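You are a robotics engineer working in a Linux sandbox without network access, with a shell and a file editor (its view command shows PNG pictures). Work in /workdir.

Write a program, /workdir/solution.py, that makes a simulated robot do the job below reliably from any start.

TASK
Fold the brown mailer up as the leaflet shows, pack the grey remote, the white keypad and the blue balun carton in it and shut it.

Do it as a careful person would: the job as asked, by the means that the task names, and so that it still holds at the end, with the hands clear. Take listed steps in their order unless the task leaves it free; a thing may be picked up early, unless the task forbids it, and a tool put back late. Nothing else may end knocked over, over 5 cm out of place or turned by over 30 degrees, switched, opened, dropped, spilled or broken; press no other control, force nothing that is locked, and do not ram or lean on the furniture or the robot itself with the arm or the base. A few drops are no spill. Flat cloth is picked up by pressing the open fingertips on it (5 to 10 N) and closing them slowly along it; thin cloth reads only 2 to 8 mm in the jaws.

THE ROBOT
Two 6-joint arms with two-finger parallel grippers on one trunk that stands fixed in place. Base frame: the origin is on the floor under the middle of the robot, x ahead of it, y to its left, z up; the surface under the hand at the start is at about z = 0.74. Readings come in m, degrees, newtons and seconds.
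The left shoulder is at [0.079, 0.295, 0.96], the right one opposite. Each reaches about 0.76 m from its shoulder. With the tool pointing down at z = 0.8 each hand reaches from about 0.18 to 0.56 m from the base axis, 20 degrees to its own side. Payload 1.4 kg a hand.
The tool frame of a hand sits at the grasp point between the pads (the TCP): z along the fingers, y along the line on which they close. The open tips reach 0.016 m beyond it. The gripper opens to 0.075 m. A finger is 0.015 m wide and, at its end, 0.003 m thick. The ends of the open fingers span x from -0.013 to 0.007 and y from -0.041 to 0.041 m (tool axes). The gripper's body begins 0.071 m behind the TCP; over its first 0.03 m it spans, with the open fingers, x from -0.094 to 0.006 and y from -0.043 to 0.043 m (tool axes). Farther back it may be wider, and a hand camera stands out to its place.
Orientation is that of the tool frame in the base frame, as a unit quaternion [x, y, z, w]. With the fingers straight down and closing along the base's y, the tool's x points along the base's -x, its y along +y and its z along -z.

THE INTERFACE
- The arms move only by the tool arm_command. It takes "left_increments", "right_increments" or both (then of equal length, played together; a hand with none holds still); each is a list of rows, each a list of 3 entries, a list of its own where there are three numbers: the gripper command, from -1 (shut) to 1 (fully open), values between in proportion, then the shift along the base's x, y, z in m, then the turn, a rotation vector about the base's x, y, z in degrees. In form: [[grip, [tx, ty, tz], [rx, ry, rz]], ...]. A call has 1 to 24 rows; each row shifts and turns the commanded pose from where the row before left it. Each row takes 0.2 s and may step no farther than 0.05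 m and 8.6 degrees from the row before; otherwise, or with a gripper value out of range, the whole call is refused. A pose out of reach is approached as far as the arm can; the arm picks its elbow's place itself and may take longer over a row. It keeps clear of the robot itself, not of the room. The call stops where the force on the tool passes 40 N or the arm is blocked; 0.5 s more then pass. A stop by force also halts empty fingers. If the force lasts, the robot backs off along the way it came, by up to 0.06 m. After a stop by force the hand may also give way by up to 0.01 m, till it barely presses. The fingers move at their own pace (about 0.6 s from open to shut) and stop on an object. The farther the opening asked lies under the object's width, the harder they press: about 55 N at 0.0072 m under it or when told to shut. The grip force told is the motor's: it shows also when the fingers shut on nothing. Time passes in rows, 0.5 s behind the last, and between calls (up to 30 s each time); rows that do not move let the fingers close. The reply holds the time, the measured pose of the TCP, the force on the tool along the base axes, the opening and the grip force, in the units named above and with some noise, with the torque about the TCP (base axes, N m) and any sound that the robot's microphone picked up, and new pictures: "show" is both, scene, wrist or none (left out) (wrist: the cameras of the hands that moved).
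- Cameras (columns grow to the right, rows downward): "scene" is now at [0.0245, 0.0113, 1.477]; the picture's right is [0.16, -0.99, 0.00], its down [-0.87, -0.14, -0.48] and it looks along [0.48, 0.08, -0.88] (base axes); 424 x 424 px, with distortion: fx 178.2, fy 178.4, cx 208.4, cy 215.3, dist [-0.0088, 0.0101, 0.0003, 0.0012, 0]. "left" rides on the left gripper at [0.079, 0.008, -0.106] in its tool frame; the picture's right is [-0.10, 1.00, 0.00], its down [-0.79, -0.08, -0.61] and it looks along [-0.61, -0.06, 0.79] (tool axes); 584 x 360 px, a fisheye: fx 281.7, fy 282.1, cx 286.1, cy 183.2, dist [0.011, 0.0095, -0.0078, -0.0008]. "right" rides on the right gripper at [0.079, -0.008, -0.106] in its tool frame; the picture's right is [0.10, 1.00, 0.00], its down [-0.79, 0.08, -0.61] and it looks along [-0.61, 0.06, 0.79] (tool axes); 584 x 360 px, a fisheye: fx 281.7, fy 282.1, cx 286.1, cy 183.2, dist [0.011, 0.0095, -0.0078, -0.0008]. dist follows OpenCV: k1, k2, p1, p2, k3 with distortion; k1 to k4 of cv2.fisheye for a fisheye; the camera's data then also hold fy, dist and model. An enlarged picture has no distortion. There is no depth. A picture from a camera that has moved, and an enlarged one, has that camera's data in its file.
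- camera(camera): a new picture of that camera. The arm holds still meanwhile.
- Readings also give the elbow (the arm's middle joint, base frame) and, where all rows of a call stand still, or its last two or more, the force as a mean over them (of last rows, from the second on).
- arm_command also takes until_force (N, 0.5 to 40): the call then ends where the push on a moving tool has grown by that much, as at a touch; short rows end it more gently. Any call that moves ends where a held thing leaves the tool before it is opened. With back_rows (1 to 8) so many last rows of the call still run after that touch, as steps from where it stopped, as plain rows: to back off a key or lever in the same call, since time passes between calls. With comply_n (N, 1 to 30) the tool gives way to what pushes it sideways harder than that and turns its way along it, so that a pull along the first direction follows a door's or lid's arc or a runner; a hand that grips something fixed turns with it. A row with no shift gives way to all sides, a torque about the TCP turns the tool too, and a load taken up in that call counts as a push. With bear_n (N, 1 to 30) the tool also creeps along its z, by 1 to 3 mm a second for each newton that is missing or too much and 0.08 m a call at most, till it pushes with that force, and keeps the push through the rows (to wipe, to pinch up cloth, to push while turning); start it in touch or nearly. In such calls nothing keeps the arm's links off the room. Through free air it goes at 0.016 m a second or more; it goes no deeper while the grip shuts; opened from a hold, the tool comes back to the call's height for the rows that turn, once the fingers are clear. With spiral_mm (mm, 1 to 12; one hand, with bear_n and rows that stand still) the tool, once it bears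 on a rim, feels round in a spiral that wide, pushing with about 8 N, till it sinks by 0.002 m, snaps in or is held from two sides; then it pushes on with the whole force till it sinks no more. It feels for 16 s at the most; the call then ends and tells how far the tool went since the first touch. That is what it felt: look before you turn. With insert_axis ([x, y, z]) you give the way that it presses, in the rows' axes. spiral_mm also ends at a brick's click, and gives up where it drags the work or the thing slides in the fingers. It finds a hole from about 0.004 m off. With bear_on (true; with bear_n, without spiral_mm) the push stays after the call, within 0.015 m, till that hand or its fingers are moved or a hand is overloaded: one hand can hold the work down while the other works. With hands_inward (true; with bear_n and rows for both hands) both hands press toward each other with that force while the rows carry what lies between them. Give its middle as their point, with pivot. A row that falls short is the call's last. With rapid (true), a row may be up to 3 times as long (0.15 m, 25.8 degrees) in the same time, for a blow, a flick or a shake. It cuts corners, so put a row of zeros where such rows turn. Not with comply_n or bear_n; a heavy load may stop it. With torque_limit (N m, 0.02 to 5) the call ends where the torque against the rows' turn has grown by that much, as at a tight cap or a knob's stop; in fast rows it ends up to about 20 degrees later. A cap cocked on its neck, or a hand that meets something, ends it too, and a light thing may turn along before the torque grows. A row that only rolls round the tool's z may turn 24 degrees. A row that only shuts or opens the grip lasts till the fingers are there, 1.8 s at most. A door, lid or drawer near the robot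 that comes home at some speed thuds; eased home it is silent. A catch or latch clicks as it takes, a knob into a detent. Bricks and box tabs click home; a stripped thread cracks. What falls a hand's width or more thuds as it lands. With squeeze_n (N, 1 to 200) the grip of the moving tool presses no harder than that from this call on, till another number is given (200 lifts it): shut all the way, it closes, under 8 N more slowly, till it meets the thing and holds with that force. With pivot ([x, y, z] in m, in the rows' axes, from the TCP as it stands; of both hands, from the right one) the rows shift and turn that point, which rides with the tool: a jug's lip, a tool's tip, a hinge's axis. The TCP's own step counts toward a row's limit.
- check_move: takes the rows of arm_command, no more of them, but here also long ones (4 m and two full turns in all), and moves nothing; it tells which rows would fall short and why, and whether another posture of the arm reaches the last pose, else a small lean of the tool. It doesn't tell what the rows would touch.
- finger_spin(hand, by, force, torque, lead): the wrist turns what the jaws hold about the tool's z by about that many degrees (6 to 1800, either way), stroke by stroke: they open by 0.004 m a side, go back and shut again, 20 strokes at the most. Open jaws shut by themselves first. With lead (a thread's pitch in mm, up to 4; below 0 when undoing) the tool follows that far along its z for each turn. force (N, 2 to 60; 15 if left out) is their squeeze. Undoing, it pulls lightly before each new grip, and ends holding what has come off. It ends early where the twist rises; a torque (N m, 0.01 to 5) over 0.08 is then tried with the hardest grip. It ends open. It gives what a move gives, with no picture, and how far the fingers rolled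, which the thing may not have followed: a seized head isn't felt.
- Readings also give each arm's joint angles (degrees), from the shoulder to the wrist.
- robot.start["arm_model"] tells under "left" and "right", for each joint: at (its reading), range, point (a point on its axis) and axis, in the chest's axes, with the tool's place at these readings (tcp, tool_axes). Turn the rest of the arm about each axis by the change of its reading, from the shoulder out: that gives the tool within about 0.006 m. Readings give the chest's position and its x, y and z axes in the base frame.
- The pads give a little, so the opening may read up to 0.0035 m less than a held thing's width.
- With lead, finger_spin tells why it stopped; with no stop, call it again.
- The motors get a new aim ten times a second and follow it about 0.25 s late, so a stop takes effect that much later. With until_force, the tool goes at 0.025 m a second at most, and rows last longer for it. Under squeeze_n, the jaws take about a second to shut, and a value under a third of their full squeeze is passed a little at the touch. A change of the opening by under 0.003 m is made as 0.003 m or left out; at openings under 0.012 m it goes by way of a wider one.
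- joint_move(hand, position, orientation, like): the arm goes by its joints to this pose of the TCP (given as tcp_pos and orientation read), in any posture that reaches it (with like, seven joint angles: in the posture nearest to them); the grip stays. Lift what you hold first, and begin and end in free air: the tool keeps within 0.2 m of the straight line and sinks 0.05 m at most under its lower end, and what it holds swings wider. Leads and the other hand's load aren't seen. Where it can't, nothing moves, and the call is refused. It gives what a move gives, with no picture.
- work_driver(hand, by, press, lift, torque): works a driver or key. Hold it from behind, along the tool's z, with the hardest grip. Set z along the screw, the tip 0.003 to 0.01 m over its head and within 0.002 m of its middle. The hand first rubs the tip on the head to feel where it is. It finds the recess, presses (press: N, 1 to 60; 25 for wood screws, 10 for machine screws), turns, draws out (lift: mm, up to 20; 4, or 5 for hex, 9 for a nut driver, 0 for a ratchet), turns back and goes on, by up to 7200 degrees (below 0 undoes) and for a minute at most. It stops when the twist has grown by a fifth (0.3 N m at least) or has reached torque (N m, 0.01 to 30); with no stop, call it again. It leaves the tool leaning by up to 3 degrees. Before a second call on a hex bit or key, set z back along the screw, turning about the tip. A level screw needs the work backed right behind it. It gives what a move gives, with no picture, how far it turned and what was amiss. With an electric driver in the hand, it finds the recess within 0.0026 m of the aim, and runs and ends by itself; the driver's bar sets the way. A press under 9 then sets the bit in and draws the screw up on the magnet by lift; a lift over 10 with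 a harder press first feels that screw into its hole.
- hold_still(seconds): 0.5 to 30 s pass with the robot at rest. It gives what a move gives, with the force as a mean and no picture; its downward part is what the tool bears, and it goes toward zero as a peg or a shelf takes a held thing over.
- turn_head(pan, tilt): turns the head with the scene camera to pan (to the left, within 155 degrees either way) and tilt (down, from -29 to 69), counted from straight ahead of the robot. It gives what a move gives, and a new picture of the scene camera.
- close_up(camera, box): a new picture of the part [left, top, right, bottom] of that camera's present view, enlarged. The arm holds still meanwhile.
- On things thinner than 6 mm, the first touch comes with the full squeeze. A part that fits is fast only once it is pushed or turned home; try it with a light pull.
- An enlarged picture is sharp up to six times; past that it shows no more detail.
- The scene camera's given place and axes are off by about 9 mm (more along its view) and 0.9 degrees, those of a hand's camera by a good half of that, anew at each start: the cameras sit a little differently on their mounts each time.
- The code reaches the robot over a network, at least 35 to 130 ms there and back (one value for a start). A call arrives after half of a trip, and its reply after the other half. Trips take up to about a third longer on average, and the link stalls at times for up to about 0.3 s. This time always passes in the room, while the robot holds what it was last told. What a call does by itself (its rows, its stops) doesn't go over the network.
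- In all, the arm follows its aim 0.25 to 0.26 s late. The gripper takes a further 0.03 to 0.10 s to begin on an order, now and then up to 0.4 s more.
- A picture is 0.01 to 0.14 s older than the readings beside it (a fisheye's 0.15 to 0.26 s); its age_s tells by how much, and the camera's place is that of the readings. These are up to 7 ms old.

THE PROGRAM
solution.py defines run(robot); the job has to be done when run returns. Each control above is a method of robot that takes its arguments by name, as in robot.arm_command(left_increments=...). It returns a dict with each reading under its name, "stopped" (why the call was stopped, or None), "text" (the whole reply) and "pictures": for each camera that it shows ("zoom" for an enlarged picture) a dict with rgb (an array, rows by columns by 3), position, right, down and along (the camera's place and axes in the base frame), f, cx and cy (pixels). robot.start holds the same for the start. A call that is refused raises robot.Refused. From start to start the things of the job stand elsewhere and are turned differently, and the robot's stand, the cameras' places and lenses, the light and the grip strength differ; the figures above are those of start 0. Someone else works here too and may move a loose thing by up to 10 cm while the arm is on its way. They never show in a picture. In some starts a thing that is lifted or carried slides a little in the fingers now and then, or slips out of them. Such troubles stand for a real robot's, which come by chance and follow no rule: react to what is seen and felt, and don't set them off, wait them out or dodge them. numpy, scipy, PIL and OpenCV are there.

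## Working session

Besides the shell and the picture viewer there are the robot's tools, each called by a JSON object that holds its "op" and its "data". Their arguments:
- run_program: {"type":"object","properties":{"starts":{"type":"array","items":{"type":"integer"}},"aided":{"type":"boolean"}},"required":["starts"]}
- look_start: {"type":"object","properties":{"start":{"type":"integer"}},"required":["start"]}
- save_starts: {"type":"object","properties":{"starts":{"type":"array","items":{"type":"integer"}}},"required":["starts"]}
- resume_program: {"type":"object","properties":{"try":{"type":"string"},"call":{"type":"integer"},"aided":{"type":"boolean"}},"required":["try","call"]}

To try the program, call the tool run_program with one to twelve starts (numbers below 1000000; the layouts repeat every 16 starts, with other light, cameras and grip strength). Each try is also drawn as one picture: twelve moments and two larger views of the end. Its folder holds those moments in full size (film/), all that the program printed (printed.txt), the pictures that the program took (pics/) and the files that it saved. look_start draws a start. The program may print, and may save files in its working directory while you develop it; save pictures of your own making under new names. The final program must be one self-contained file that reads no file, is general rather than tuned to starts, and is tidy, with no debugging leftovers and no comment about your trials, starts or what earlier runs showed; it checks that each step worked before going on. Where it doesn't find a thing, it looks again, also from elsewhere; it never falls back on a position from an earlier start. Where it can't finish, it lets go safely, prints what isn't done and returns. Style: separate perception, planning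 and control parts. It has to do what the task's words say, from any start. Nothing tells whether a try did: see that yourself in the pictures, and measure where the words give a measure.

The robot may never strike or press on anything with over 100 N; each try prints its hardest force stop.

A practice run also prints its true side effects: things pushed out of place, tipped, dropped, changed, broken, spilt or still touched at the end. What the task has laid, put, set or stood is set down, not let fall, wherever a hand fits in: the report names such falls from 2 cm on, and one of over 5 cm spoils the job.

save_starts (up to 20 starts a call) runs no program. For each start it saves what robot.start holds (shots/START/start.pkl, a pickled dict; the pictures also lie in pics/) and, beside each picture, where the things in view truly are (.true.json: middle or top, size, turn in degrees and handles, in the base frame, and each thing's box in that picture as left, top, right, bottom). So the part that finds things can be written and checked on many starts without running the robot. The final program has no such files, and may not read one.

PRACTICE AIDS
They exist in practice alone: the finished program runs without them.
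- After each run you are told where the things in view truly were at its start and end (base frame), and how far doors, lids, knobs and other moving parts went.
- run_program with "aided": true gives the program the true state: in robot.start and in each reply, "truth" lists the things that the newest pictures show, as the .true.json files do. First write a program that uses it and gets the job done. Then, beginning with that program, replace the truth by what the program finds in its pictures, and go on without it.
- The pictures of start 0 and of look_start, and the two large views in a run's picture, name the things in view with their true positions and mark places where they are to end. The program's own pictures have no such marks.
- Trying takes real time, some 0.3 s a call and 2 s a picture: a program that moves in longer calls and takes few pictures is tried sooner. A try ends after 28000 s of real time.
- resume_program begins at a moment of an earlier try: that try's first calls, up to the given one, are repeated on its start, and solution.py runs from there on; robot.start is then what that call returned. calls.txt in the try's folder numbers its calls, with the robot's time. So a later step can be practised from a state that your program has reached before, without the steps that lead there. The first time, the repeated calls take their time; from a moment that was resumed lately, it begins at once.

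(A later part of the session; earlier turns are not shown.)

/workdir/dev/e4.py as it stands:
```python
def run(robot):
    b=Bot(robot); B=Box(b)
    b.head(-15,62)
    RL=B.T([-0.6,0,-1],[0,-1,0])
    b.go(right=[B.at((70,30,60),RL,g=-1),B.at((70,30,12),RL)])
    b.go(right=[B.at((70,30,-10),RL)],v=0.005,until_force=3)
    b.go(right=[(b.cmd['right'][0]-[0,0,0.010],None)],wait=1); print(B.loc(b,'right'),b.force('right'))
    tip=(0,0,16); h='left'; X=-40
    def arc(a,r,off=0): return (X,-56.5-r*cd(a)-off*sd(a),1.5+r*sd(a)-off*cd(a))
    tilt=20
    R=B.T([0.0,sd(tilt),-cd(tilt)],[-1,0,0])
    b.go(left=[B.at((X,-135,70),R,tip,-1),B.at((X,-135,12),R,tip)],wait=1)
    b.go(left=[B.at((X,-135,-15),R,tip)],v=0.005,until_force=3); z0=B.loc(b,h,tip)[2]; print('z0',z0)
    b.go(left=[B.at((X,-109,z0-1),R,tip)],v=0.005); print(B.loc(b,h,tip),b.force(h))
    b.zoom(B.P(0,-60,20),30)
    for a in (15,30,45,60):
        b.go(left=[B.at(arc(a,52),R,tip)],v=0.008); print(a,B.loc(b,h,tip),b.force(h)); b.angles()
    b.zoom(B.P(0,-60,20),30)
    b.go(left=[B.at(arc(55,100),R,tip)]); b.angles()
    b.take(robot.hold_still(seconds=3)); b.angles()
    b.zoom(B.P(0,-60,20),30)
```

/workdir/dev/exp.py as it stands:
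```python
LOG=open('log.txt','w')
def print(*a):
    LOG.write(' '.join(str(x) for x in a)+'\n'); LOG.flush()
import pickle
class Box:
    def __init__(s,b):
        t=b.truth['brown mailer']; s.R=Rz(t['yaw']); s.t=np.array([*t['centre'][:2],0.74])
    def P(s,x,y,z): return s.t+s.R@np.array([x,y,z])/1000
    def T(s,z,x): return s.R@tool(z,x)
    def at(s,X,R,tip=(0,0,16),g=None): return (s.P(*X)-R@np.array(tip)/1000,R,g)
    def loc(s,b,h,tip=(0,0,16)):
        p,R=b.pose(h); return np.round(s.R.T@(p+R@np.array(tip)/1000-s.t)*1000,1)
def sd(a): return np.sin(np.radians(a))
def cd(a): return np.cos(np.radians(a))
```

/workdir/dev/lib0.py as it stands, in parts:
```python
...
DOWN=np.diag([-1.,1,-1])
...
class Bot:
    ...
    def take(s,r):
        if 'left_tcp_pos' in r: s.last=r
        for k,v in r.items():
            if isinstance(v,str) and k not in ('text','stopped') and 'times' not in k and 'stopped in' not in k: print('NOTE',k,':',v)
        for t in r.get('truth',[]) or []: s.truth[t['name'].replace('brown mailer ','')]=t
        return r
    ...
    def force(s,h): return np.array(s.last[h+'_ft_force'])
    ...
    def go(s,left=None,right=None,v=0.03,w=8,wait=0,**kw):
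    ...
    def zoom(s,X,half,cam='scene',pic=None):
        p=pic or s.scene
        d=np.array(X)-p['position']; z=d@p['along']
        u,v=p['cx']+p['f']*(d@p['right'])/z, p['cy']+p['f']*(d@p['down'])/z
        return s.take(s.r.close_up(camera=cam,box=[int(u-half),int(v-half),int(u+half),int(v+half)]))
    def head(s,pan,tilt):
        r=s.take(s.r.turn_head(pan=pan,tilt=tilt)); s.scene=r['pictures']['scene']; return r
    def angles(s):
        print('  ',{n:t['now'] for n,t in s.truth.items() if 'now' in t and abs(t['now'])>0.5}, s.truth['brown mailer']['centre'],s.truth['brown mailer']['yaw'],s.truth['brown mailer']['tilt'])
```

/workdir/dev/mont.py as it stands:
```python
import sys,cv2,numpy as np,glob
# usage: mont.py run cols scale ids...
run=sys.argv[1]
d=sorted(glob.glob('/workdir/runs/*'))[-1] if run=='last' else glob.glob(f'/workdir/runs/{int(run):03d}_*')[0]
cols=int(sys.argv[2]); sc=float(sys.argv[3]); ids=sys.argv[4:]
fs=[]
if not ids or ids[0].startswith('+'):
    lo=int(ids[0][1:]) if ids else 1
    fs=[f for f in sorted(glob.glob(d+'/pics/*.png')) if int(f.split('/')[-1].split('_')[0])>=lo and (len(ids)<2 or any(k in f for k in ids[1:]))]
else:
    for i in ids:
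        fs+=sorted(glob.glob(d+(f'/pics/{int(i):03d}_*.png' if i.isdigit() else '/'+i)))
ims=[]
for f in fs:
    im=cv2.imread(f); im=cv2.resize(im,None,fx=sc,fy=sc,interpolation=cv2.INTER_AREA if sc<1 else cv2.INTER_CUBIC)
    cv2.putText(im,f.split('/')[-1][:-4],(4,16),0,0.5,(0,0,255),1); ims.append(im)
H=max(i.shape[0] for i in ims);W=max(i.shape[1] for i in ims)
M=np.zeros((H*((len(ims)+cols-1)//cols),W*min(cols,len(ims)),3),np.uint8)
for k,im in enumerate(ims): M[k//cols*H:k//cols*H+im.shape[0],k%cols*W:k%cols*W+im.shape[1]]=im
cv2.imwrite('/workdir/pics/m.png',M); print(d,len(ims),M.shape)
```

View /workdir/pics/m.png

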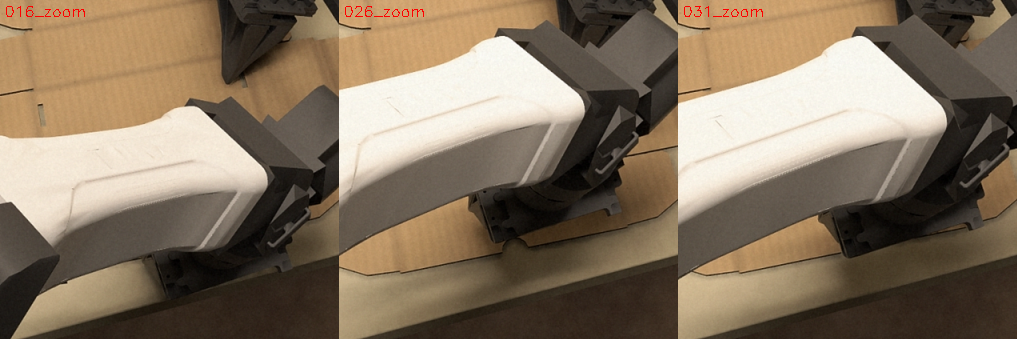

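```bash
cd /workdir; python3 - <<'EOF'
s=open('dev/e4.py').read()
s=s.replace("RL=B.T([-0.6,0,-1],[0,-1,0])","RL=B.T([0,0.1,-1],[0,-1,0])").replace("(70,30,","(25,50,").replace("g=-1)","g=1)").replace("X=-40","X=30").replace("R=B.T([0.0,sd","R=B.T([0.3,sd").replace("b.zoom(B.P(0,-60,20),30)","b.zoom(B.P(0,-60,20),40); robot.camera(camera='right')")
open('dev/e4.py','w').write(s)
EOF
cat dev/lib0.py dev/exp.py dev/e4.py > solution.py
```

```text
(no output)
```

{"op": "run_program", "data": {"starts": [9], "aided": true}}

```text
start 9: the program ran to its end; ended at 24 s after 30 calls; force stops 0; side effects: spares box is still touched; picture: runs/011_start9/film.png
truly, at the start (base frame, m): brown mailer middle [0.437, -0.094, 0.741], turned -85.0 degrees; grey remote middle [0.5, 0.227, 0.748], turned -177.0 degrees; brown mailer inside top [0.441, -0.094, 0.743], turned -85.0 degrees; white keypad middle [0.515, -0.496, 0.748], turned 6.0 degrees; blue balun carton middle [0.408, -0.389, 0.748], turned 160.0 degrees; brown mailer right front ear middle [0.358, -0.221, 0.741], turned to -0.0 degrees (shut 90.0, open 0.0); brown mailer right wall top middle [0.451, -0.262, 0.741], turned to 0.0 degrees (shut 90.0, open 0.0); brown mailer right inner wall middle [0.454, -0.298, 0.741], turned to 0.0 degrees (shut 90.0, open 0.0); brown mailer right outer wall middle [0.448, -0.225, 0.741], turned to -0.0 degrees (shut 90.0, open 0.0); brown mailer front wall middle [0.347, -0.101, 0.741], turned to 0.0 degrees (shut 90.0, open 0.0); brown mailer right back ear middle [0.535, -0.206, 0.741], turned to 0.0 degrees (shut 90.0, open 0.0); brown mailer back wall middle [0.526, -0.086, 0.741], turned to -0.0 degrees (shut 90.0, open 0.0); brown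 mailer right lid wing middle [0.624, -0.191, 0.741], turned to 0.0 degrees (shut 90.0, open 0.0); brown mailer left front ear middle [0.338, 0.018, 0.741], turned to -0.0 degrees (shut 90.0, open 0.0); brown mailer left inner wall middle [0.42, 0.11, 0.741], turned to 0.0 degrees (shut 90.0, open 0.0); brown mailer left outer wall middle [0.426, 0.038, 0.741], turned to -0.0 degrees (shut 90.0, open 0.0)
truly, at the end (base frame, m): brown mailer middle [0.437, -0.094, 0.741], turned -85.0 degrees; grey remote middle [0.5, 0.227, 0.748], turned -177.0 degrees; brown mailer inside top [0.441, -0.094, 0.743], turned -85.0 degrees; white keypad middle [0.515, -0.496, 0.748], turned 6.0 degrees; blue balun carton middle [0.408, -0.389, 0.748], turned 160.0 degrees; brown mailer back wall middle [0.526, -0.086, 0.741], turned to 0.0 degrees (shut 90.0, open 0.0); brown mailer front wall middle [0.347, -0.101, 0.741], turned to -0.0 degrees (shut 90.0, open 0.0); brown mailer right back ear middle [0.535, -0.206, 0.741], turned to 0.0 degrees (shut 90.0, open 0.0); brown mailer right outer wall middle [0.448, -0.225, 0.741], turned to 0.0 degrees (shut 90.0, open 0.0); brown mailer left front ear middle [0.338, 0.018, 0.741], turned to -0.0 degrees (shut 90.0, open 0.0); brown mailer lid middle [0.614, -0.079, 0.741], turned to -0.0 degrees (shut 90.0, open 0.0); brown mailer right wall top middle [0.451, -0.262, 0.742], turned to -0.0 degrees (shut 90.0, open 0.0); brown mailer left back ear middle [0.515, 0.033, 0.741], turned to 0.0 degrees (shut 90.0, open 0.0); brown mailer right lid wing middle [0.624, -0.191, 0.741], turned to 0.0 degrees (shut 90.0, open 0.0); brown mailer right front ear middle [0.358, -0.221, 0.741], turned to -0.0 degrees (shut 90.0, open 0.0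); brown mailer left outer wall middle [0.426, 0.038, 0.741], turned to 0.0 degrees (shut 90.0, open 0.0)
truly, parts that move: brown mailer right front ear turns from 90 (shut) to 0 (open) degrees: -0 at the start, -0 to -0 on the way, -0 at the end; brown mailer right wall top turns from 90 (shut) to 0 (open) degrees: 0 at the start, 0 to 0 on the way, -0 at the end; brown mailer right inner wall turns from 90 (shut) to 0 (open) degrees: 0 at the start, 0 to 0 on the way, 0 at the end; brown mailer right outer wall turns from 90 (shut) to 0 (open) degrees: -0 at the start, -0 to -0 on the way, 0 at the end; brown mailer front wall turns from 90 (shut) to 0 (open) degrees: 0 at the start, 0 to 0 on the way, -0 at the end; brown mailer right back ear turns from 90 (shut) to 0 (open) degrees: 0 at the start, 0 to 0 on the way, 0 at the end; brown mailer back wall turns from 90 (shut) to 0 (open) degrees: -0 at the start, -0 to -0 on the way, 0 at the end; brown mailer right lid wing turns from 90 (shut) to 0 (open) degrees: 0 at the start, 0 to 0 on the way, 0 at the end
```

```bash
cd /workdir; d=$(ls -d runs/* | tail -1); cat $d/log.txt | cut -c1-420; python3 dev/mont.py last 2 0.7 +2; tail -3 $d/calls.txt
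```

```text
STOP stopped in row 2 (right hand): the force on the tool changed by as muc
[22.6 50.1  5.1] [-7.  -4.   1.4]
CHECK left hand would fall short: row 16, 17, 18 (row 16: the arm would meet the other arm; short by 0.004 m and 1.0 degrees; another posture of the arm reaches the last pose)
NOTE left hand out of reach, approached as far as the arm can : row 17 (row 17: the arm would meet the other arm; short by 0.029 m and 5.0 degrees)
z0 57.6
CHECK left hand would fall short: row 7, 8, 9, 10, 11, 12, 13, 14, 15, 16 (row 7: the arm would meet the other arm; short by 0.004 m and 0.0 degrees; no clear posture reaches the last pose from here; it does with the tool turned by [-8.0, -13.0, 0.0] degrees about the base axes)
NOTE left hand out of reach, approached as far as the arm can : row 7 (row 7: the arm would meet the other arm; short by 0.005 m and 0.0 degrees)
[ -28.  -122.4   78.7] [ 0.4 -0.6 -2.5]
15 [ -29.7 -119.3   43. ] [-0.6 -0.4  2. ]
   {} [0.437, -0.094, 0.741] -85.0 0
30 [ -27.9 -113.4   49.6] [ 0.2  0.1 -3.9]
   {} [0.437, -0.094, 0.741] -85.0 0
45 [ -28.1 -104.8   60.8] [ 0.  -0.3 -4.5]
   {} [0.437, -0.094, 0.741] -85.0 0
60 [-28.3 -93.3  69.4] [-0.1 -0.6 -3.4]
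   {} [0.437, -0.094, 0.741] -85.0 0
CHECK left hand would fall short: row 1, 2 (row 1: the arm would meet the other arm; short by 0.006 m and 0.0 degrees; no clear posture reaches the last pose from here; it does with the tool turned by [2.0, -14.0, 4.0] degrees about the base axes)
NOTE left hand out of reach, approached as far as the arm can : row 1 (row 1: the arm would meet the other arm; short by 0.006 m and 0.0 degrees)
   {} [0.437, -0.094, 0.741] -85.0 0
   {} [0.437, -0.094, 0.741] -85.0 0
/workdir/runs/011_start9 6 (891, 818, 3)
28 24.1 s hold_still
29 24.2 s close_up
30 24.3 s camera
```

View /workdir/pics/m.png

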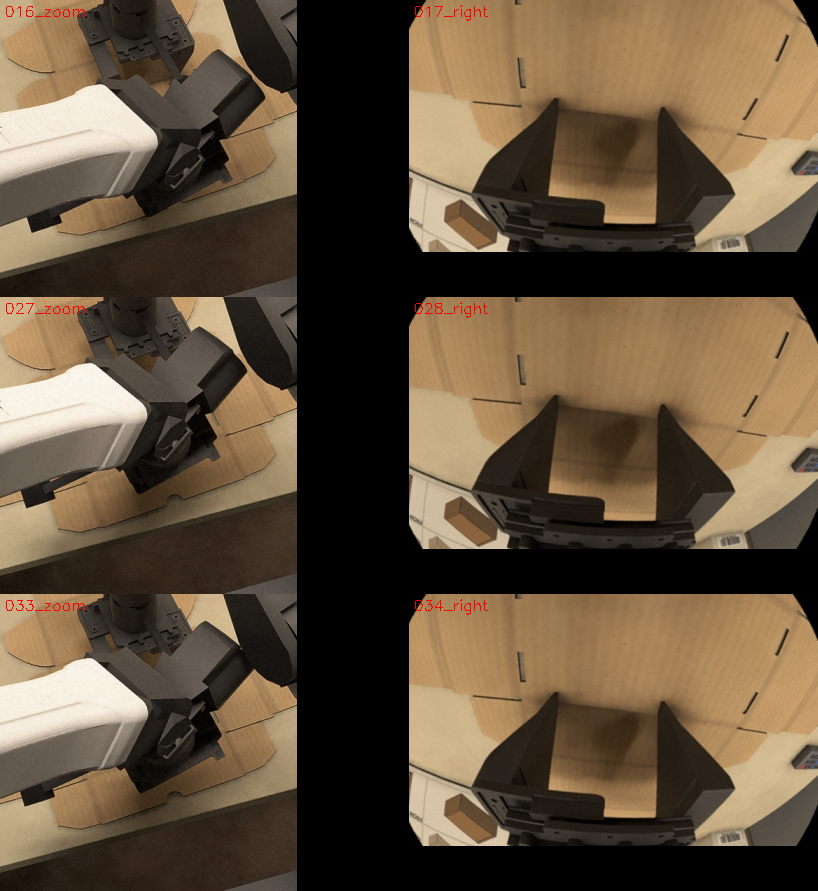

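```bash
cd /workdir; cat > dev/e5.py <<'EOF'
def run(robot):
    b=Bot(robot); B=Box(b)
    b.head(-10,60)
    RL=B.T([0.45,0,-1],[0,-1,0])
    b.go(left=[B.at((-30,0,60),RL,g=-1),B.at((-30,0,12),RL)])
    b.go(left=[B.at((-30,0,-10),RL)],v=0.005,until_force=3)
    b.go(left=[(b.cmd['left'][0]-[0,0,0.012],None)],wait=1); print(B.loc(b,'left'),b.force('left'))
    tip=(0,0,16); h='right'; tilt=20
    R=B.T([-sd(tilt),0,-cd(tilt)],[0,-1,0])
    b.go(right=[B.at((255,0,70),R,tip,-1),B.at((255,0,12),R,tip)],wait=1)
    b.go(right=[B.at((255,0,-15),R,tip)],v=0.005,until_force=3); z0=B.loc(b,'right',tip)[2]; print('z0',z0)
    for x,z in [(226,0),(222,15),(214,30),(200,45),(185,60),(170,72)]:
        b.go(right=[B.at((x,0,z0+z),R,tip)],v=0.006); print(x,z,B.loc(b,'right',tip),b.force('right')); b.angles()
    b.zoom(B.P(150,0,30),35)
    b.go(right=[B.at((170,0,130),R,tip),B.at((240,0,130),R,tip)]); b.angles()
    b.take(robot.hold_still(seconds=5)); b.angles()
    b.zoom(B.P(150,0,30),35)
EOF
cat dev/lib0.py dev/exp.py dev/e5.py > solution.py
```

```text
(no output)
```

{"op": "run_program", "data": {"starts": [5], "aided": true}}

```text
start 5: the program ran to its end; ended at 26 s after 28 calls; force stops 0; side effects: spares box is still touched; picture: runs/012_start5/film.png
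truly, at the start (base frame, m): brown mailer middle [0.373, -0.006, 0.741], turned -83.0 degrees; grey remote middle [0.339, 0.347, 0.748], turned -123.0 degrees; brown mailer inside top [0.377, -0.005, 0.743], turned -83.0 degrees; white keypad middle [0.512, -0.228, 0.748], turned -46.0 degrees; blue balun carton middle [0.475, -0.409, 0.748], turned -29.0 degrees; brown mailer left front ear middle [0.27, 0.103, 0.741], turned to -0.0 degrees (shut 90.0, open 0.0); brown mailer left outer wall middle [0.357, 0.125, 0.741], turned to -0.0 degrees (shut 90.0, open 0.0); brown mailer left wall top middle [0.352, 0.162, 0.741], turned to 0.0 degrees (shut 90.0, open 0.0); brown mailer left inner wall middle [0.348, 0.198, 0.741], turned to 0.0 degrees (shut 90.0, open 0.0); brown mailer right front ear middle [0.3, -0.136, 0.741], turned to -0.0 degrees (shut 90.0, open 0.0); brown mailer right outer wall middle [0.389, -0.137, 0.741], turned to -0.0 degrees (shut 90.0, open 0.0); brown mailer front wall middle [0.284, -0.017, 0.741], turned to 0.0 degrees (shut 90.0, open 0.0); brown mailer right wall top middle [0.393, -0.173, 0.741], turned to 0.0 degrees (shut 90.0, open 0.0); brown mailer left back ear middle [0.446, 0.124, 0.741], turned to 0.0 degrees (shut 90.0, open 0.0); brown mailer right inner wall middle [0.398, -0.209, 0.741], turned to 0.0 degrees (shut 90.0, open 0.0); brown mailer back wall middle [0.462, 0.005, 0.741], turned to -0.0 degrees (shut 90.0, open 0.0)
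truly, at the end (base frame, m): brown mailer middle [0.373, -0.008, 0.741], turned -83.0 degrees; grey remote middle [0.339, 0.347, 0.748], turned -123.0 degrees; brown mailer inside top [0.377, -0.007, 0.743], turned -83.0 degrees; white keypad middle [0.512, -0.228, 0.748], turned -46.0 degrees; blue balun carton middle [0.475, -0.409, 0.748], turned -29.0 degrees; brown mailer left outer wall middle [0.357, 0.123, 0.742], turned to 0.0 degrees (shut 90.0, open 0.0); brown mailer back wall middle [0.462, 0.003, 0.741], turned to 0.0 degrees (shut 90.0, open 0.0); brown mailer front wall middle [0.284, -0.019, 0.742], turned to 0.1 degrees (shut 90.0, open 0.0); brown mailer left back ear middle [0.446, 0.122, 0.742], turned to 0.0 degrees (shut 90.0, open 0.0); brown mailer left front ear middle [0.27, 0.1, 0.742], turned to 0.0 degrees (shut 90.0, open 0.0); brown mailer left wall top middle [0.352, 0.16, 0.742], turned to -0.0 degrees (shut 90.0, open 0.0); brown mailer right inner wall middle [0.398, -0.211, 0.742], turned to 0.0 degrees (shut 90.0, open 0.0); brown mailer right wall top middle [0.394, -0.175, 0.742], turned to -0.0 degrees (shut 90.0, open 0.0); brown mailer left inner wall middle [0.348, 0.196, 0.742], turned to -0.0 degrees (shut 90.0, open 0.0); brown mailer right outer wall middle [0.389, -0.139, 0.741], turned to 0.0 degrees (shut 90.0, open 0.0); brown mailer right back ear middle [0.476, -0.116, 0.741], turned to 0.0 degrees (shut 90.0, open 0.0)
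truly, parts that move: brown mailer left front ear turns from 90 (shut) to 0 (open) degrees: -0 at the start, -0 to -0 on the way, 0 at the end; brown mailer left outer wall turns from 90 (shut) to 0 (open) degrees: -0 at the start, -0 to -0 on the way, 0 at the end; brown mailer left wall top turns from 90 (shut) to 0 (open) degrees: 0 at the start, 0 to 0 on the way, -0 at the end; brown mailer left inner wall turns from 90 (shut) to 0 (open) degrees: 0 at the start, 0 to 0 on the way, -0 at the end; brown mailer right front ear turns from 90 (shut) to 0 (open) degrees: -0 at the start, -0 to -0 on the way, 0 at the end; brown mailer right outer wall turns from 90 (shut) to 0 (open) degrees: -0 at the start, -0 to -0 on the way, 0 at the end; brown mailer front wall turns from 90 (shut) to 0 (open) degrees: 0 at the start, 0 to 0.1 on the way, 0.1 at the end; brown mailer right wall top turns from 90 (shut) to 0 (open) degrees: 0 at the start, 0 to 0 on the way, -0 at the end
```

```bash
cd /workdir; d=$(ls -d runs/* | tail -1); cat $d/log.txt | cut -c1-420; python3 dev/mont.py last 2 0.8 +2; tail -3 $d/calls.txt
```

```text
STOP stopped in row 4 (left hand): the force on the tool changed by as much
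[-29.3  -0.7   1.4] [-1.8  8.8 18.8]
STOP stopped in row 6 (right hand): the force on the tool changed by as muc
z0 0.2
226 0 [250.9  -0.9  -1.2] [  3.3 -12.8  12.8]
   {} [0.373, -0.008, 0.741] -83.0 0
222 15 [225.1   1.8  11.6] [ 5.4 -0.3 -3.3]
   {} [0.373, -0.008, 0.741] -83.0 0
214 30 [215.5   1.7  25.2] [ 1.  -1.  -2.6]
   {} [0.373, -0.008, 0.741] -83.0 0
200 45 [202.2   1.6  41.5] [ 1.8 -1.6 -3.7]
   {} [0.373, -0.008, 0.741] -83.0 0
185 60 [186.8   1.4  55.1] [ 0.5 -1.  -3.7]
   {} [0.373, -0.008, 0.741] -83.0 0
170 72 [171.6   1.9  67.4] [ 0.8  0.2 -2.8]
   {} [0.373, -0.008, 0.741] -83.0 0
   {} [0.373, -0.008, 0.741] -83.0 0
   {} [0.373, -0.008, 0.741] -83.0 0
/workdir/runs/012_start5 2 (339, 678, 3)
26 20.3 s arm_command
27 25.8 s hold_still
28 25.9 s close_up
```

View /workdir/pics/m.png

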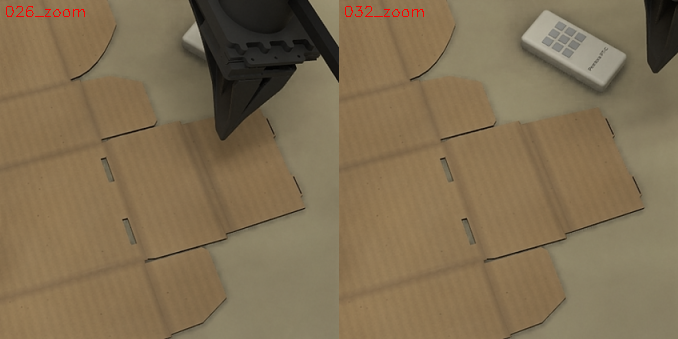

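```bash
cd /workdir; python3 - <<'EOF'
s=open('dev/lib0.py').read()
s=s.replace("""        if 'left_tcp_pos' in r: s.last=r
""","""        if 'left_tcp_pos' in r: s.last=r
        if 'sound' in r.get('text',''): print('SOUND',[l for l in r['text'].split('\\n') if 'sound' in l])
""")
open('dev/lib0.py','w').write(s)
EOF
cat > dev/e6.py <<'EOF'
def G(gap): return gap/37.5-1
def run(robot):
    b=Bot(robot); B=Box(b)
    b.head(-15,62); h='left'; X=-35
    b.go(right=[([0.3,-0.42,0.97],DOWN)])
    def Rt(a): return B.T([0,-sd(a),-cd(a)],[-1,0,0])
    R=Rt(-3); print(R[:,1]@B.R[:,1])
    s=np.sign(R[:,1]@B.R[:,1])
    A=lambda gap:(0,s*gap/2,16)
    b.go(left=[B.at((X,-55,70),R,A(75),1),B.at((X,-55,14),R,A(75))],wait=2); print(B.loc(b,h,A(75)))
    b.go(left=[B.at((X,-55,-15),R,A(75))],v=0.005,until_force=5); print(B.loc(b,h,A(75)),B.loc(b,h,A(-75)),b.force(h))
    z0=B.loc(b,h,A(75))[2]
    b.go(left=[B.at((X,-55,z0-6),R,A(75))],v=0.005,show='wrist'); print(B.loc(b,h,A(75)),B.loc(b,h,A(-75)),b.force(h))
    b.go(left=[B.at((X,-55,z0-6),R,A(62),G(62))],wait=3,show='wrist'); print(B.loc(b,h,A(62)),B.loc(b,h,A(-62)),b.force(h),b.last['left_finger_gap'],b.last['left_finger_force']); b.angles()
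    for a in (5,15,30,45,60):
        b.go(left=[B.at((X,-55,z0-6),Rt(a),A(62))],w=3,show='wrist' if a in(15,60) else 'none'); print(a,B.loc(b,h,A(62)),B.loc(b,h,A(-62)),b.force(h),b.last['left_finger_gap'],b.last['left_finger_force']); b.angles()
    b.go(left=[B.at((X,-55,z0-6),Rt(60),A(75),1)],wait=2); b.angles()
    b.go(left=[B.at((X,-20,z0+30),Rt(60),A(75),1),B.at((X,-20,z0+100),Rt(0),A(75),1)],show='wrist'); b.angles()
    b.take(robot.hold_still(seconds=5)); b.angles()
    b.zoom(B.P(0,-60,20),40)
EOF
cat dev/lib0.py dev/exp.py dev/e6.py > solution.py
```

```text
(no output)
```

{"op": "run_program", "data": {"starts": [9], "aided": true}}

```text
start 9: the program ran to its end; ended at 28 s after 27 calls; force stops 0; side effects: spares box front is still touched; picture: runs/013_start9/film.png
truly, at the start (base frame, m): brown mailer middle [0.437, -0.094, 0.741], turned -85.0 degrees; grey remote middle [0.5, 0.227, 0.748], turned -177.0 degrees; brown mailer inside top [0.441, -0.094, 0.743], turned -85.0 degrees; white keypad middle [0.515, -0.496, 0.748], turned 6.0 degrees; blue balun carton middle [0.408, -0.389, 0.748], turned 160.0 degrees; brown mailer right front ear middle [0.358, -0.221, 0.741], turned to -0.0 degrees (shut 90.0, open 0.0); brown mailer right wall top middle [0.451, -0.262, 0.741], turned to 0.0 degrees (shut 90.0, open 0.0); brown mailer right inner wall middle [0.454, -0.298, 0.741], turned to 0.0 degrees (shut 90.0, open 0.0); brown mailer right outer wall middle [0.448, -0.225, 0.741], turned to -0.0 degrees (shut 90.0, open 0.0); brown mailer front wall middle [0.347, -0.101, 0.741], turned to 0.0 degrees (shut 90.0, open 0.0); brown mailer right back ear middle [0.535, -0.206, 0.741], turned to 0.0 degrees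 (shut 90.0, open 0.0); brown mailer back wall middle [0.526, -0.086, 0.741], turned to -0.0 degrees (shut 90.0, open 0.0); brown mailer right lid wing middle [0.624, -0.191, 0.741], turned to 0.0 degrees (shut 90.0, open 0.0); brown mailer left front ear middle [0.338, 0.018, 0.741], turned to -0.0 degrees (shut 90.0, open 0.0); brown mailer left inner wall middle [0.42, 0.11, 0.741], turned to 0.0 degrees (shut 90.0, open 0.0); brown mailer left outer wall middle [0.426, 0.038, 0.741], turned to -0.0 degrees (shut 90.0, open 0.0)
truly, at the end (base frame, m): brown mailer middle [0.459, -0.095, 0.742], turned -85.0 degrees; grey remote middle [0.5, 0.227, 0.748], turned -177.0 degrees; brown mailer inside top [0.463, -0.095, 0.743], turned -85.0 degrees; white keypad middle [0.515, -0.496, 0.748], turned 6.0 degrees; blue balun carton middle [0.408, -0.389, 0.748], turned 160.0 degrees; brown mailer front wall middle [0.37, -0.103, 0.742], turned to 0.1 degrees (shut 90.0, open 0.0); brown mailer left front ear middle [0.36, 0.016, 0.742], turned to 0.2 degrees (shut 90.0, open 0.0); brown mailer left outer wall middle [0.448, 0.036, 0.742], turned to 0.0 degrees (shut 90.0, open 0.0); brown mailer left wall top middle [0.444, 0.073, 0.742], turned to 0.0 degrees (shut 90.0, open 0.0); brown mailer right front ear middle [0.382, -0.223, 0.742], turned to 0.4 degrees (shut 90.0, open 0.0); brown mailer left inner wall middle [0.441, 0.109, 0.742], turned to 0.0 degrees (shut 90.0, open 0.0); brown mailer back wall middle [0.549, -0.087, 0.742], turned to -0.0 degrees (shut 90.0, open 0.0); brown mailer left back ear middle [0.537, 0.032, 0.742], turned to 0.0 degrees (shut 90.0, open 0.0); brown mailer right outer wall middle [0.471, -0.227, 0.742], turned to 0.0 degrees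 (shut 90.0, open 0.0); brown mailer right wall top middle [0.475, -0.263, 0.742], turned to -0.0 degrees (shut 90.0, open 0.0); brown mailer right back ear middle [0.558, -0.207, 0.742], turned to 0.2 degrees (shut 90.0, open 0.0)
truly, parts that move: brown mailer right front ear turns from 90 (shut) to 0 (open) degrees: -0 at the start, -0 to 0.4 on the way, 0.4 at the end; brown mailer right wall top turns from 90 (shut) to 0 (open) degrees: 0 at the start, 0 to 0 on the way, -0 at the end; brown mailer right inner wall turns from 90 (shut) to 0 (open) degrees: 0 at the start, 0 to 0 on the way, 0 at the end; brown mailer right outer wall turns from 90 (shut) to 0 (open) degrees: -0 at the start, -0 to 0.1 on the way, 0 at the end; brown mailer front wall turns from 90 (shut) to 0 (open) degrees: 0 at the start, 0 to 0.6 on the way, 0.1 at the end; brown mailer right back ear turns from 90 (shut) to 0 (open) degrees: 0 at the start, 0 to 0.2 on the way, 0.2 at the end; brown mailer back wall turns from 90 (shut) to 0 (open) degrees: -0 at the start, -0.1 to -0 on the way, -0 at the end; brown mailer right lid wing turns from 90 (shut) to 0 (open) degrees: 0 at the start, 0 to 0 on the way, 0 at the end
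```

```bash
cd /workdir; d=$(ls -d runs/* | tail -1); cat $d/log.txt | cut -c1-420; python3 dev/mont.py last 3 0.7 +2; tail -3 $d/calls.txt
```

```text
0.9986295347545737
[-37.3 -58.8  15.7]
STOP stopped in row 5 (left hand): the force on the tool changed by as much
[-36.4 -57.1   5.4] [ -35.5 -132.     1.8] [-0.2 -0.3  1.3]
[-36.  -57.1   3.9] [ -35.7 -132.     0.5] [-5.9  5.6  8.5]
[-35.9 -59.8   3.1] [ -35.5 -121.8    0.7] [-5.5  0.6  7.7] 0.062 0.7
   {} [0.443, -0.094, 0.742] -85.0 0
5 [-32.7 -48.8   3.5] [ -32.6 -110.7    6.8] [-5.9  7.2  4.1] 0.062 0.1
   {'front wall': 0.6} [0.455, -0.095, 0.741] -85.0 0
15 [-20.9 -39.1  10.9] [ -20.  -100.5   19.5] [-5.6  2.8 15.2] 0.061 0.2
   {} [0.456, -0.095, 0.741] -85.0 0
30 [-19.9 -36.6   4.9] [-21.5 -97.6  16.4] [-2.6  0.7 11.8] 0.0617 0.0
   {} [0.464, -0.102, 0.742] -84.0 0
45 [-21.6 -37.8   3.6] [-22.7 -98.1  17.9] [-9.5  6.3 21. ] 0.0615 0.1
   {} [0.464, -0.101, 0.741] -85.0 0
60 [-22.7 -38.2   3.4] [-25.6 -97.8  20.1] [ 1.4 -2.4 15.9] 0.062 0.0
   {} [0.464, -0.101, 0.742] -85.0 0
   {} [0.457, -0.094, 0.742] -85.0 0
CHECK left hand would fall short: row 1, 2 (row 1: joint 4 at its end (1 is at the shoulder); short by 0.018 m and 0.0 degrees; another posture of the arm reaches the last pose)
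NOTE left hand out of reach, approached as far as the arm can : row 1 (row 1: joint 4 at its end (1 is at the shoulder); short by 0.018 m and 0.0 degrees)
   {} [0.457, -0.093, 0.742] -85.0 0
   {} [0.459, -0.095, 0.742] -85.0 0
/workdir/runs/013_start9 6 (594, 1227, 3)
25 21.8 s arm_command
26 27.4 s hold_still
27 27.5 s close_up
```

View /workdir/pics/m.png

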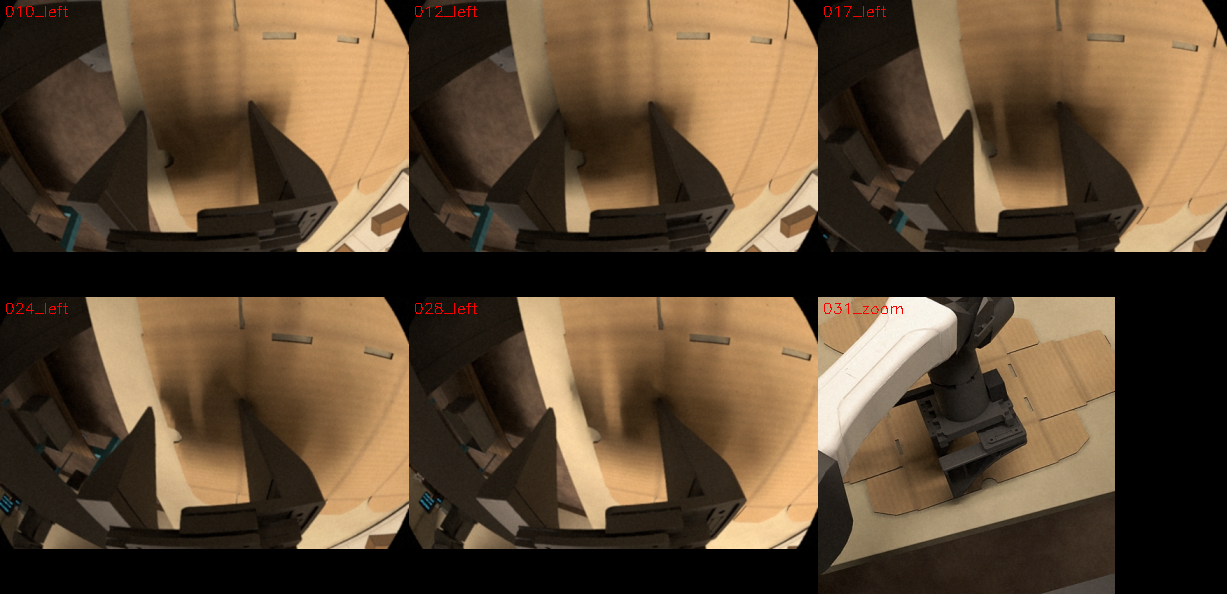

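```bash
cd /workdir; tail -4 runs/007_start5/calls.txt; cat > dev/e7.py <<'EOF'
def run(robot):
    robot.start.setdefault('left_tcp_pos',None)
    r=robot.hold_still(seconds=0.5); robot.start.update(r)
    b=Bot(robot); B=Box(b); b.head(-10,60)
    tip=(0,-37.5,16); print(B.loc(b,'right',tip)); b.angles()
    for dx,dz in [(-10,15),(-12,12),(-15,12),(-15,8),(-15,5),(-15,0)]:
        b.go(right=[(b.cmd['right'][0]+B.R@np.array([dx,0,dz])/1000,None)],v=0.006); print(B.loc(b,'right',tip),b.force('right')); b.angles()
    b.zoom(B.P(150,0,30),35)
    b.go(right=[(b.cmd['right'][0]+B.R@np.array([20,0,60])/1000,None),(b.cmd['right'][0]+B.R@np.array([100,0,80])/1000,None)]); b.angles()
    b.take(robot.hold_still(seconds=5)); b.angles()
    b.zoom(B.P(150,0,30),35)
EOF
cat dev/lib0.py dev/exp.py dev/e7.py > solution.py
```

```text
35 35.9 s arm_command
36 37.2 s arm_command
37 37.2 s close_up
38 38.2 s arm_command
```

{"op": "resume_program", "data": {"try": "007_start5", "call": 36, "aided": true}}

```text
start 5: the program ran to its end; ended at 54 s after 19 calls; force stops 0; side effects: spares box is still touched; picture: runs/014_start5/film.png
truly, at the start (base frame, m): brown mailer middle [0.373, -0.006, 0.741], turned -83.0 degrees; grey remote middle [0.339, 0.347, 0.748], turned -123.0 degrees; brown mailer inside top [0.377, -0.005, 0.743], turned -83.0 degrees; white keypad middle [0.512, -0.228, 0.748], turned -46.0 degrees; blue balun carton middle [0.475, -0.409, 0.748], turned -29.0 degrees; brown mailer left front ear middle [0.27, 0.103, 0.741], turned to -0.0 degrees (shut 90.0, open 0.0); brown mailer left outer wall middle [0.357, 0.125, 0.741], turned to -0.0 degrees (shut 90.0, open 0.0); brown mailer left wall top middle [0.352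, 0.162, 0.741], turned to 0.0 degrees (shut 90.0, open 0.0); brown mailer left inner wall middle [0.348, 0.198, 0.741], turned to 0.0 degrees (shut 90.0, open 0.0); brown mailer right front ear middle [0.3, -0.136, 0.741], turned to -0.0 degrees (shut 90.0, open 0.0); brown mailer right outer wall middle [0.389, -0.137, 0.741], turned to -0.0 degrees (shut 90.0, open 0.0); brown mailer front wall middle [0.284, -0.017, 0.741], turned to 0.0 degrees (shut 90.0, open 0.0); brown mailer right wall top middle [0.393, -0.173, 0.741], turned to 0.0 degrees (shut 90.0, open 0.0); brown mailer left back ear middle [0.446, 0.124, 0.741], turned to 0.0 degrees (shut 90.0, open 0.0); brown mailer right inner wall middle [0.398, -0.209, 0.741], turned to 0.0 degrees (shut 90.0, open 0.0); brown mailer back wall middle [0.462, 0.005, 0.741], turned to -0.0 degrees (shut 90.0, open 0.0)
truly, at the end (base frame, m): brown mailer middle [0.373, -0.007, 0.741], turned -83.0 degrees; grey remote middle [0.339, 0.347, 0.748], turned -123.0 degrees; brown mailer inside top [0.377, -0.007, 0.743], turned -83.0 degrees; white keypad middle [0.512, -0.228, 0.748], turned -46.0 degrees; blue balun carton middle [0.475, -0.409, 0.748], turned -29.0 degrees; brown mailer back wall middle [0.462, 0.004, 0.741], turned to 0.0 degrees (shut 90.0, open 0.0); brown mailer front wall middle [0.284, -0.018, 0.741], turned to 0.0 degrees (shut 90.0, open 0.0); brown mailer left outer wall middle [0.357, 0.124, 0.741], turned to 0.0 degrees (shut 90.0, open 0.0); brown mailer left back ear middle [0.446, 0.123, 0.742], turned to 0.0 degrees (shut 90.0, open 0.0); brown mailer left front ear middle [0.27, 0.101, 0.742], turned to 0.0 degrees (shut 90.0, open 0.0); brown mailer left wall top middle [0.352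, 0.16, 0.742], turned to -0.0 degrees (shut 90.0, open 0.0); brown mailer right outer wall middle [0.389, -0.138, 0.742], turned to 0.0 degrees (shut 90.0, open 0.0); brown mailer right inner wall middle [0.398, -0.208, 0.757], turned to 5.6 degrees (shut 90.0, open 0.0); brown mailer right back ear middle [0.475, -0.115, 0.742], turned to 0.0 degrees (shut 90.0, open 0.0); brown mailer right front ear middle [0.3, -0.137, 0.742], turned to 0.0 degrees (shut 90.0, open 0.0); brown mailer left inner wall middle [0.348, 0.196, 0.742], turned to -0.0 degrees (shut 90.0, open 0.0)
truly, parts that move: brown mailer left front ear turns from 90 (shut) to 0 (open) degrees: -0 at the start, -0 to -0 on the way, 0 at the end; brown mailer left outer wall turns from 90 (shut) to 0 (open) degrees: -0 at the start, -0 to -0 on the way, 0 at the end; brown mailer left wall top turns from 90 (shut) to 0 (open) degrees: 0 at the start, 0 to 0 on the way, -0 at the end; brown mailer left inner wall turns from 90 (shut) to 0 (open) degrees: 0 at the start, 0 to 0 on the way, -0 at the end; brown mailer right front ear turns from 90 (shut) to 0 (open) degrees: -0 at the start, -0 to -0 on the way, 0 at the end; brown mailer right outer wall turns from 90 (shut) to 0 (open) degrees: -0 at the start, -0 to 3.7 on the way, 0 at the end; brown mailer front wall turns from 90 (shut) to 0 (open) degrees: 0 at the start, 0 to 0 on the way, 0 at the end; brown mailer right wall top turns from 90 (shut) to 0 (open) degrees: 0 at the start, 0 to 44.9 on the way, 18.7 at the end
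```

```bash
cd /workdir; d=$(ls -d runs/* | tail -1); cat $d/log.txt | cut -c1-420; python3 dev/mont.py last 3 0.7 +2; tail -3 $d/calls.txt
```

```text
[228.9   1.6  26.5]
   {'right inner wall': 6.6, 'right wall top': 6.9, 'right outer wall': 3.7} [0.373, -0.007, 0.741] -83.0 0
[221.3   2.   41.8] [ 1.1 -5.4 -0.9]
   {'right inner wall': 13.8, 'right wall top': 14.0, 'right outer wall': 3.7} [0.373, -0.007, 0.741] -83.0 0
[208.7   2.1  53.4] [ 2.3 -4.1 -1.1]
   {'right inner wall': 21.2, 'right wall top': 27.5} [0.373, -0.007, 0.741] -83.0 0
[190.    2.1  66.4] [ 1.8 -3.4 -0.9]
   {'right inner wall': 22.3, 'right wall top': 44.8} [0.373, -0.007, 0.741] -83.0 0
[166.6   1.5  74.4] [ 0.7 -0.2 -3.7]
   {'right inner wall': 5.6, 'right wall top': 18.7} [0.373, -0.007, 0.741] -83.0 0
[151.1   2.6  79.1] [ 0.3 -0.3 -2.8]
   {'right inner wall': 5.6, 'right wall top': 18.7} [0.373, -0.007, 0.741] -83.0 0
[135.2   1.7  81.9] [-2.9 -1.2 -1.3]
   {'right inner wall': 5.6, 'right wall top': 18.7} [0.373, -0.007, 0.741] -83.0 0
   {'right inner wall': 5.6, 'right wall top': 18.7} [0.373, -0.007, 0.741] -83.0 0
   {'right inner wall': 5.6, 'right wall top': 18.7} [0.373, -0.007, 0.741] -83.0 0
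/workdir/runs/014_start5 3 (297, 891, 3)
53 48.8 s arm_command
54 54.3 s hold_still
55 54.4 s close_up
```

```bash
cd /workdir; cat > dev/e7.py <<'EOF'
def run(robot):
    r=robot.hold_still(seconds=0.5); robot.start.update(r)
    b=Bot(robot); B=Box(b); b.head(-10,60)
    tip=(0,0,16); h='right'
    def Rt(a): return B.T([-sd(a),0,-cd(a)],[0,-1,0])
    def arc(a,r,off=3): return (98.3+r*cd(a)+off*sd(a),0,1.5+r*sd(a)-off*cd(a))
    b.go(right=[B.at((255,0,80),Rt(55),tip,-1),B.at((255,0,12),Rt(55),tip),B.at((218,0,10),Rt(55),tip)],v=0.015); b.angles()
    b.go(right=[B.at(arc(20,110),Rt(60),tip),B.at(arc(35,90),Rt(65),tip),B.at(arc(50,55),Rt(70),tip)],v=0.01); b.angles()
    for a in (60,90,90,110,130,150):
        b.go(right=[B.at(arc(x,55),Rt(70),tip) for x in np.arange(50,a+1,10)],v=0.01,wait=2); print(a,B.loc(b,h,tip),b.force(h)); b.angles()
        if a>100: b.zoom(B.P(100,0,30),35)
        b.go(right=[B.at(arc(x,55),Rt(70),tip) for x in np.arange(a,49,-10)]+[B.at((200,0,20),Rt(65),tip)],v=0.01); b.angles()
    b.take(robot.hold_still(seconds=20)); b.angles()
    b.zoom(B.P(100,0,30),35)
EOF
cat dev/lib0.py dev/exp.py dev/e7.py > solution.py
```

```text
(no output)
```

{"op": "resume_program", "data": {"try": "014_start5", "call": 55, "aided": true}}

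```text
start 5: the program ran to its end; ended at 124 s after 35 calls; force stops 0; side effects: spares box is still touched; picture: runs/015_start5/film.png
truly, at the start (base frame, m): brown mailer middle [0.373, -0.006, 0.741], turned -83.0 degrees; grey remote middle [0.339, 0.347, 0.748], turned -123.0 degrees; brown mailer inside top [0.377, -0.005, 0.743], turned -83.0 degrees; white keypad middle [0.512, -0.228, 0.748], turned -46.0 degrees; blue balun carton middle [0.475, -0.409, 0.748], turned -29.0 degrees; brown mailer left front ear middle [0.27, 0.103, 0.741], turned to -0.0 degrees (shut 90.0, open 0.0); brown mailer left outer wall middle [0.357, 0.125, 0.741], turned to -0.0 degrees (shut 90.0, open 0.0); brown mailer left wall top middle [0.352, 0.162, 0.741], turned to 0.0 degrees (shut 90.0, open 0.0); brown mailer left inner wall middle [0.348, 0.198, 0.741], turned to 0.0 degrees (shut 90.0, open 0.0); brown mailer right front ear middle [0.3, -0.136, 0.741], turned to -0.0 degrees (shut 90.0, open 0.0); brown mailer right outer wall middle [0.389, -0.137, 0.741], turned to -0.0 degrees (shut 90.0, open 0.0); brown mailer front wall middle [0.284, -0.017, 0.741], turned to 0.0 degrees (shut 90.0, open 0.0); brown mailer right wall top middle [0.393, -0.173, 0.741], turned to 0.0 degrees (shut 90.0, open 0.0); brown mailer left back ear middle [0.446, 0.124, 0.741], turned to 0.0 degrees (shut 90.0, open 0.0); brown mailer right inner wall middle [0.398, -0.209, 0.741], turned to 0.0 degrees (shut 90.0, open 0.0); brown mailer back wall middle [0.462, 0.005, 0.741], turned to -0.0 degrees (shut 90.0, open 0.0)
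truly, at the end (base frame, m): brown mailer middle [0.373, -0.008, 0.741], turned -83.0 degrees; grey remote middle [0.339, 0.347, 0.748], turned -123.0 degrees; brown mailer inside top [0.376, -0.008, 0.743], turned -83.0 degrees; white keypad middle [0.512, -0.228, 0.748], turned -46.0 degrees; blue balun carton middle [0.475, -0.409, 0.748], turned -29.0 degrees; brown mailer back wall middle [0.462, 0.003, 0.741], turned to 0.0 degrees (shut 90.0, open 0.0); brown mailer front wall middle [0.283, -0.019, 0.741], turned to 0.0 degrees (shut 90.0, open 0.0); brown mailer right wall top middle [0.387, -0.124, 0.809], turned to 16.5 degrees (shut 90.0, open 0.0); brown mailer right outer wall middle [0.386, -0.115, 0.774], turned to 74.0 degrees (shut 90.0, open 0.0); brown mailer left outer wall middle [0.356, 0.123, 0.742], turned to 0.0 degrees (shut 90.0, open 0.0); brown mailer right inner wall middle [0.386, -0.12, 0.845], turned to 7.5 degrees (shut 90.0, open 0.0); brown mailer right back ear middle [0.475, -0.116, 0.742], turned to 0.0 degrees (shut 90.0, open 0.0); brown mailer left back ear middle [0.446, 0.122, 0.742], turned to 0.0 degrees (shut 90.0, open 0.0); brown mailer left front ear middle [0.27, 0.1, 0.742], turned to 0.0 degrees (shut 90.0, open 0.0); brown mailer right front ear middle [0.299, -0.138, 0.742], turned to 0.0 degrees (shut 90.0, open 0.0); brown mailer left wall top middle [0.352, 0.159, 0.742], turned to -0.0 degrees (shut 90.0, open 0.0)
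truly, parts that move: brown mailer left front ear turns from 90 (shut) to 0 (open) degrees: -0 at the start, -0 to -0 on the way, 0 at the end; brown mailer left outer wall turns from 90 (shut) to 0 (open) degrees: -0 at the start, -0 to 0.1 on the way, 0 at the end; brown mailer left wall top turns from 90 (shut) to 0 (open) degrees: 0 at the start, 0 to 0 on the way, -0 at the end; brown mailer left inner wall turns from 90 (shut) to 0 (open) degrees: 0 at the start, 0 to 0 on the way, -0 at the end; brown mailer right front ear turns from 90 (shut) to 0 (open) degrees: -0 at the start, -0 to -0 on the way, 0 at the end; brown mailer right outer wall turns from 90 (shut) to 0 (open) degrees: -0 at the start, -0 to 140.3 on the way, 74 at the end; brown mailer front wall turns from 90 (shut) to 0 (open) degrees: 0 at the start, 0 to 0 on the way, 0 at the end; brown mailer right wall top turns from 90 (shut) to 0 (open) degrees: 0 at the start, 0 to 44.9 on the way, 16.5 at the end
```

```bash
cd /workdir; d=$(ls -d runs/* | tail -1); cat $d/log.txt | cut -c1-420; python3 dev/mont.py last 4 0.7 +2 zoom; tail -3 $d/calls.txt
```

```text
   {'right inner wall': 6.6, 'right wall top': 19.2} [0.373, -0.007, 0.741] -83.0 0
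   {'right outer wall': 55.4, 'right inner wall': 8.0, 'right wall top': 21.1} [0.373, -0.007, 0.741] -83.0 0
60 [125.   -3.8  60. ] [ 4.4 -7.   2.4]
   {'right outer wall': 66.5, 'right inner wall': 8.0, 'right wall top': 21.1} [0.373, -0.007, 0.741] -83.0 0
   {'right outer wall': 30.2, 'right inner wall': 7.8, 'right wall top': 20.3} [0.373, -0.007, 0.741] -83.0 0
90 [101.9  -1.4  54.1] [ 5.1 -3.4 -4.3]
   {'right outer wall': 86.3, 'right inner wall': 7.7, 'right wall top': 19.8} [0.373, -0.007, 0.741] -83.0 0
   {'right outer wall': 40.8, 'right inner wall': 7.7, 'right wall top': 19.8} [0.373, -0.007, 0.741] -83.0 0
90 [102.   -2.6  54. ] [ 5.1 -3.6 -4.1]
   {'right outer wall': 86.5, 'right inner wall': 7.7, 'right wall top': 19.8} [0.373, -0.007, 0.741] -83.0 0
   {'right outer wall': 43.5, 'right inner wall': 7.7, 'right wall top': 19.8} [0.373, -0.008, 0.741] -83.0 0
110 [82.1 -2.6 53. ] [ 5.3 -3.  -3.8]
   {'right outer wall': 107.7, 'right inner wall': 7.6, 'right wall top': 19.7} [0.373, -0.008, 0.741] -83.0 0
   {'right outer wall': 52.8, 'right inner wall': 7.6, 'right wall top': 19.7} [0.373, -0.008, 0.741] -83.0 0
130 [65.2 -2.7 46.6] [ 2.7 -2.9  0. ]
   {'right outer wall': 128.1, 'right inner wall': 7.6, 'right wall top': 19.7} [0.373, -0.008, 0.741] -83.0 0
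   {'right outer wall': 64.8, 'right inner wall': 7.6, 'right wall top': 19.7} [0.373, -0.008, 0.741] -83.0 0
150 [53.4 -5.7 39.8] [ -1.9 -13.1   8.4]
   {'right outer wall': 140.3, 'right inner wall': 7.5, 'right wall top': 15.7} [0.373, -0.008, 0.741] -83.0 0
   {'right outer wall': 74.0, 'right inner wall': 7.5, 'right wall top': 16.5} [0.373, -0.008, 0.741] -83.0 0
   {'right outer wall': 74.0, 'right inner wall': 7.5, 'right wall top': 16.5} [0.373, -0.008, 0.741] -83.0 0
/workdir/runs/015_start5 5 (594, 1188, 3)
88 102.9 s arm_command
89 123.5 s hold_still
90 123.5 s close_up
```

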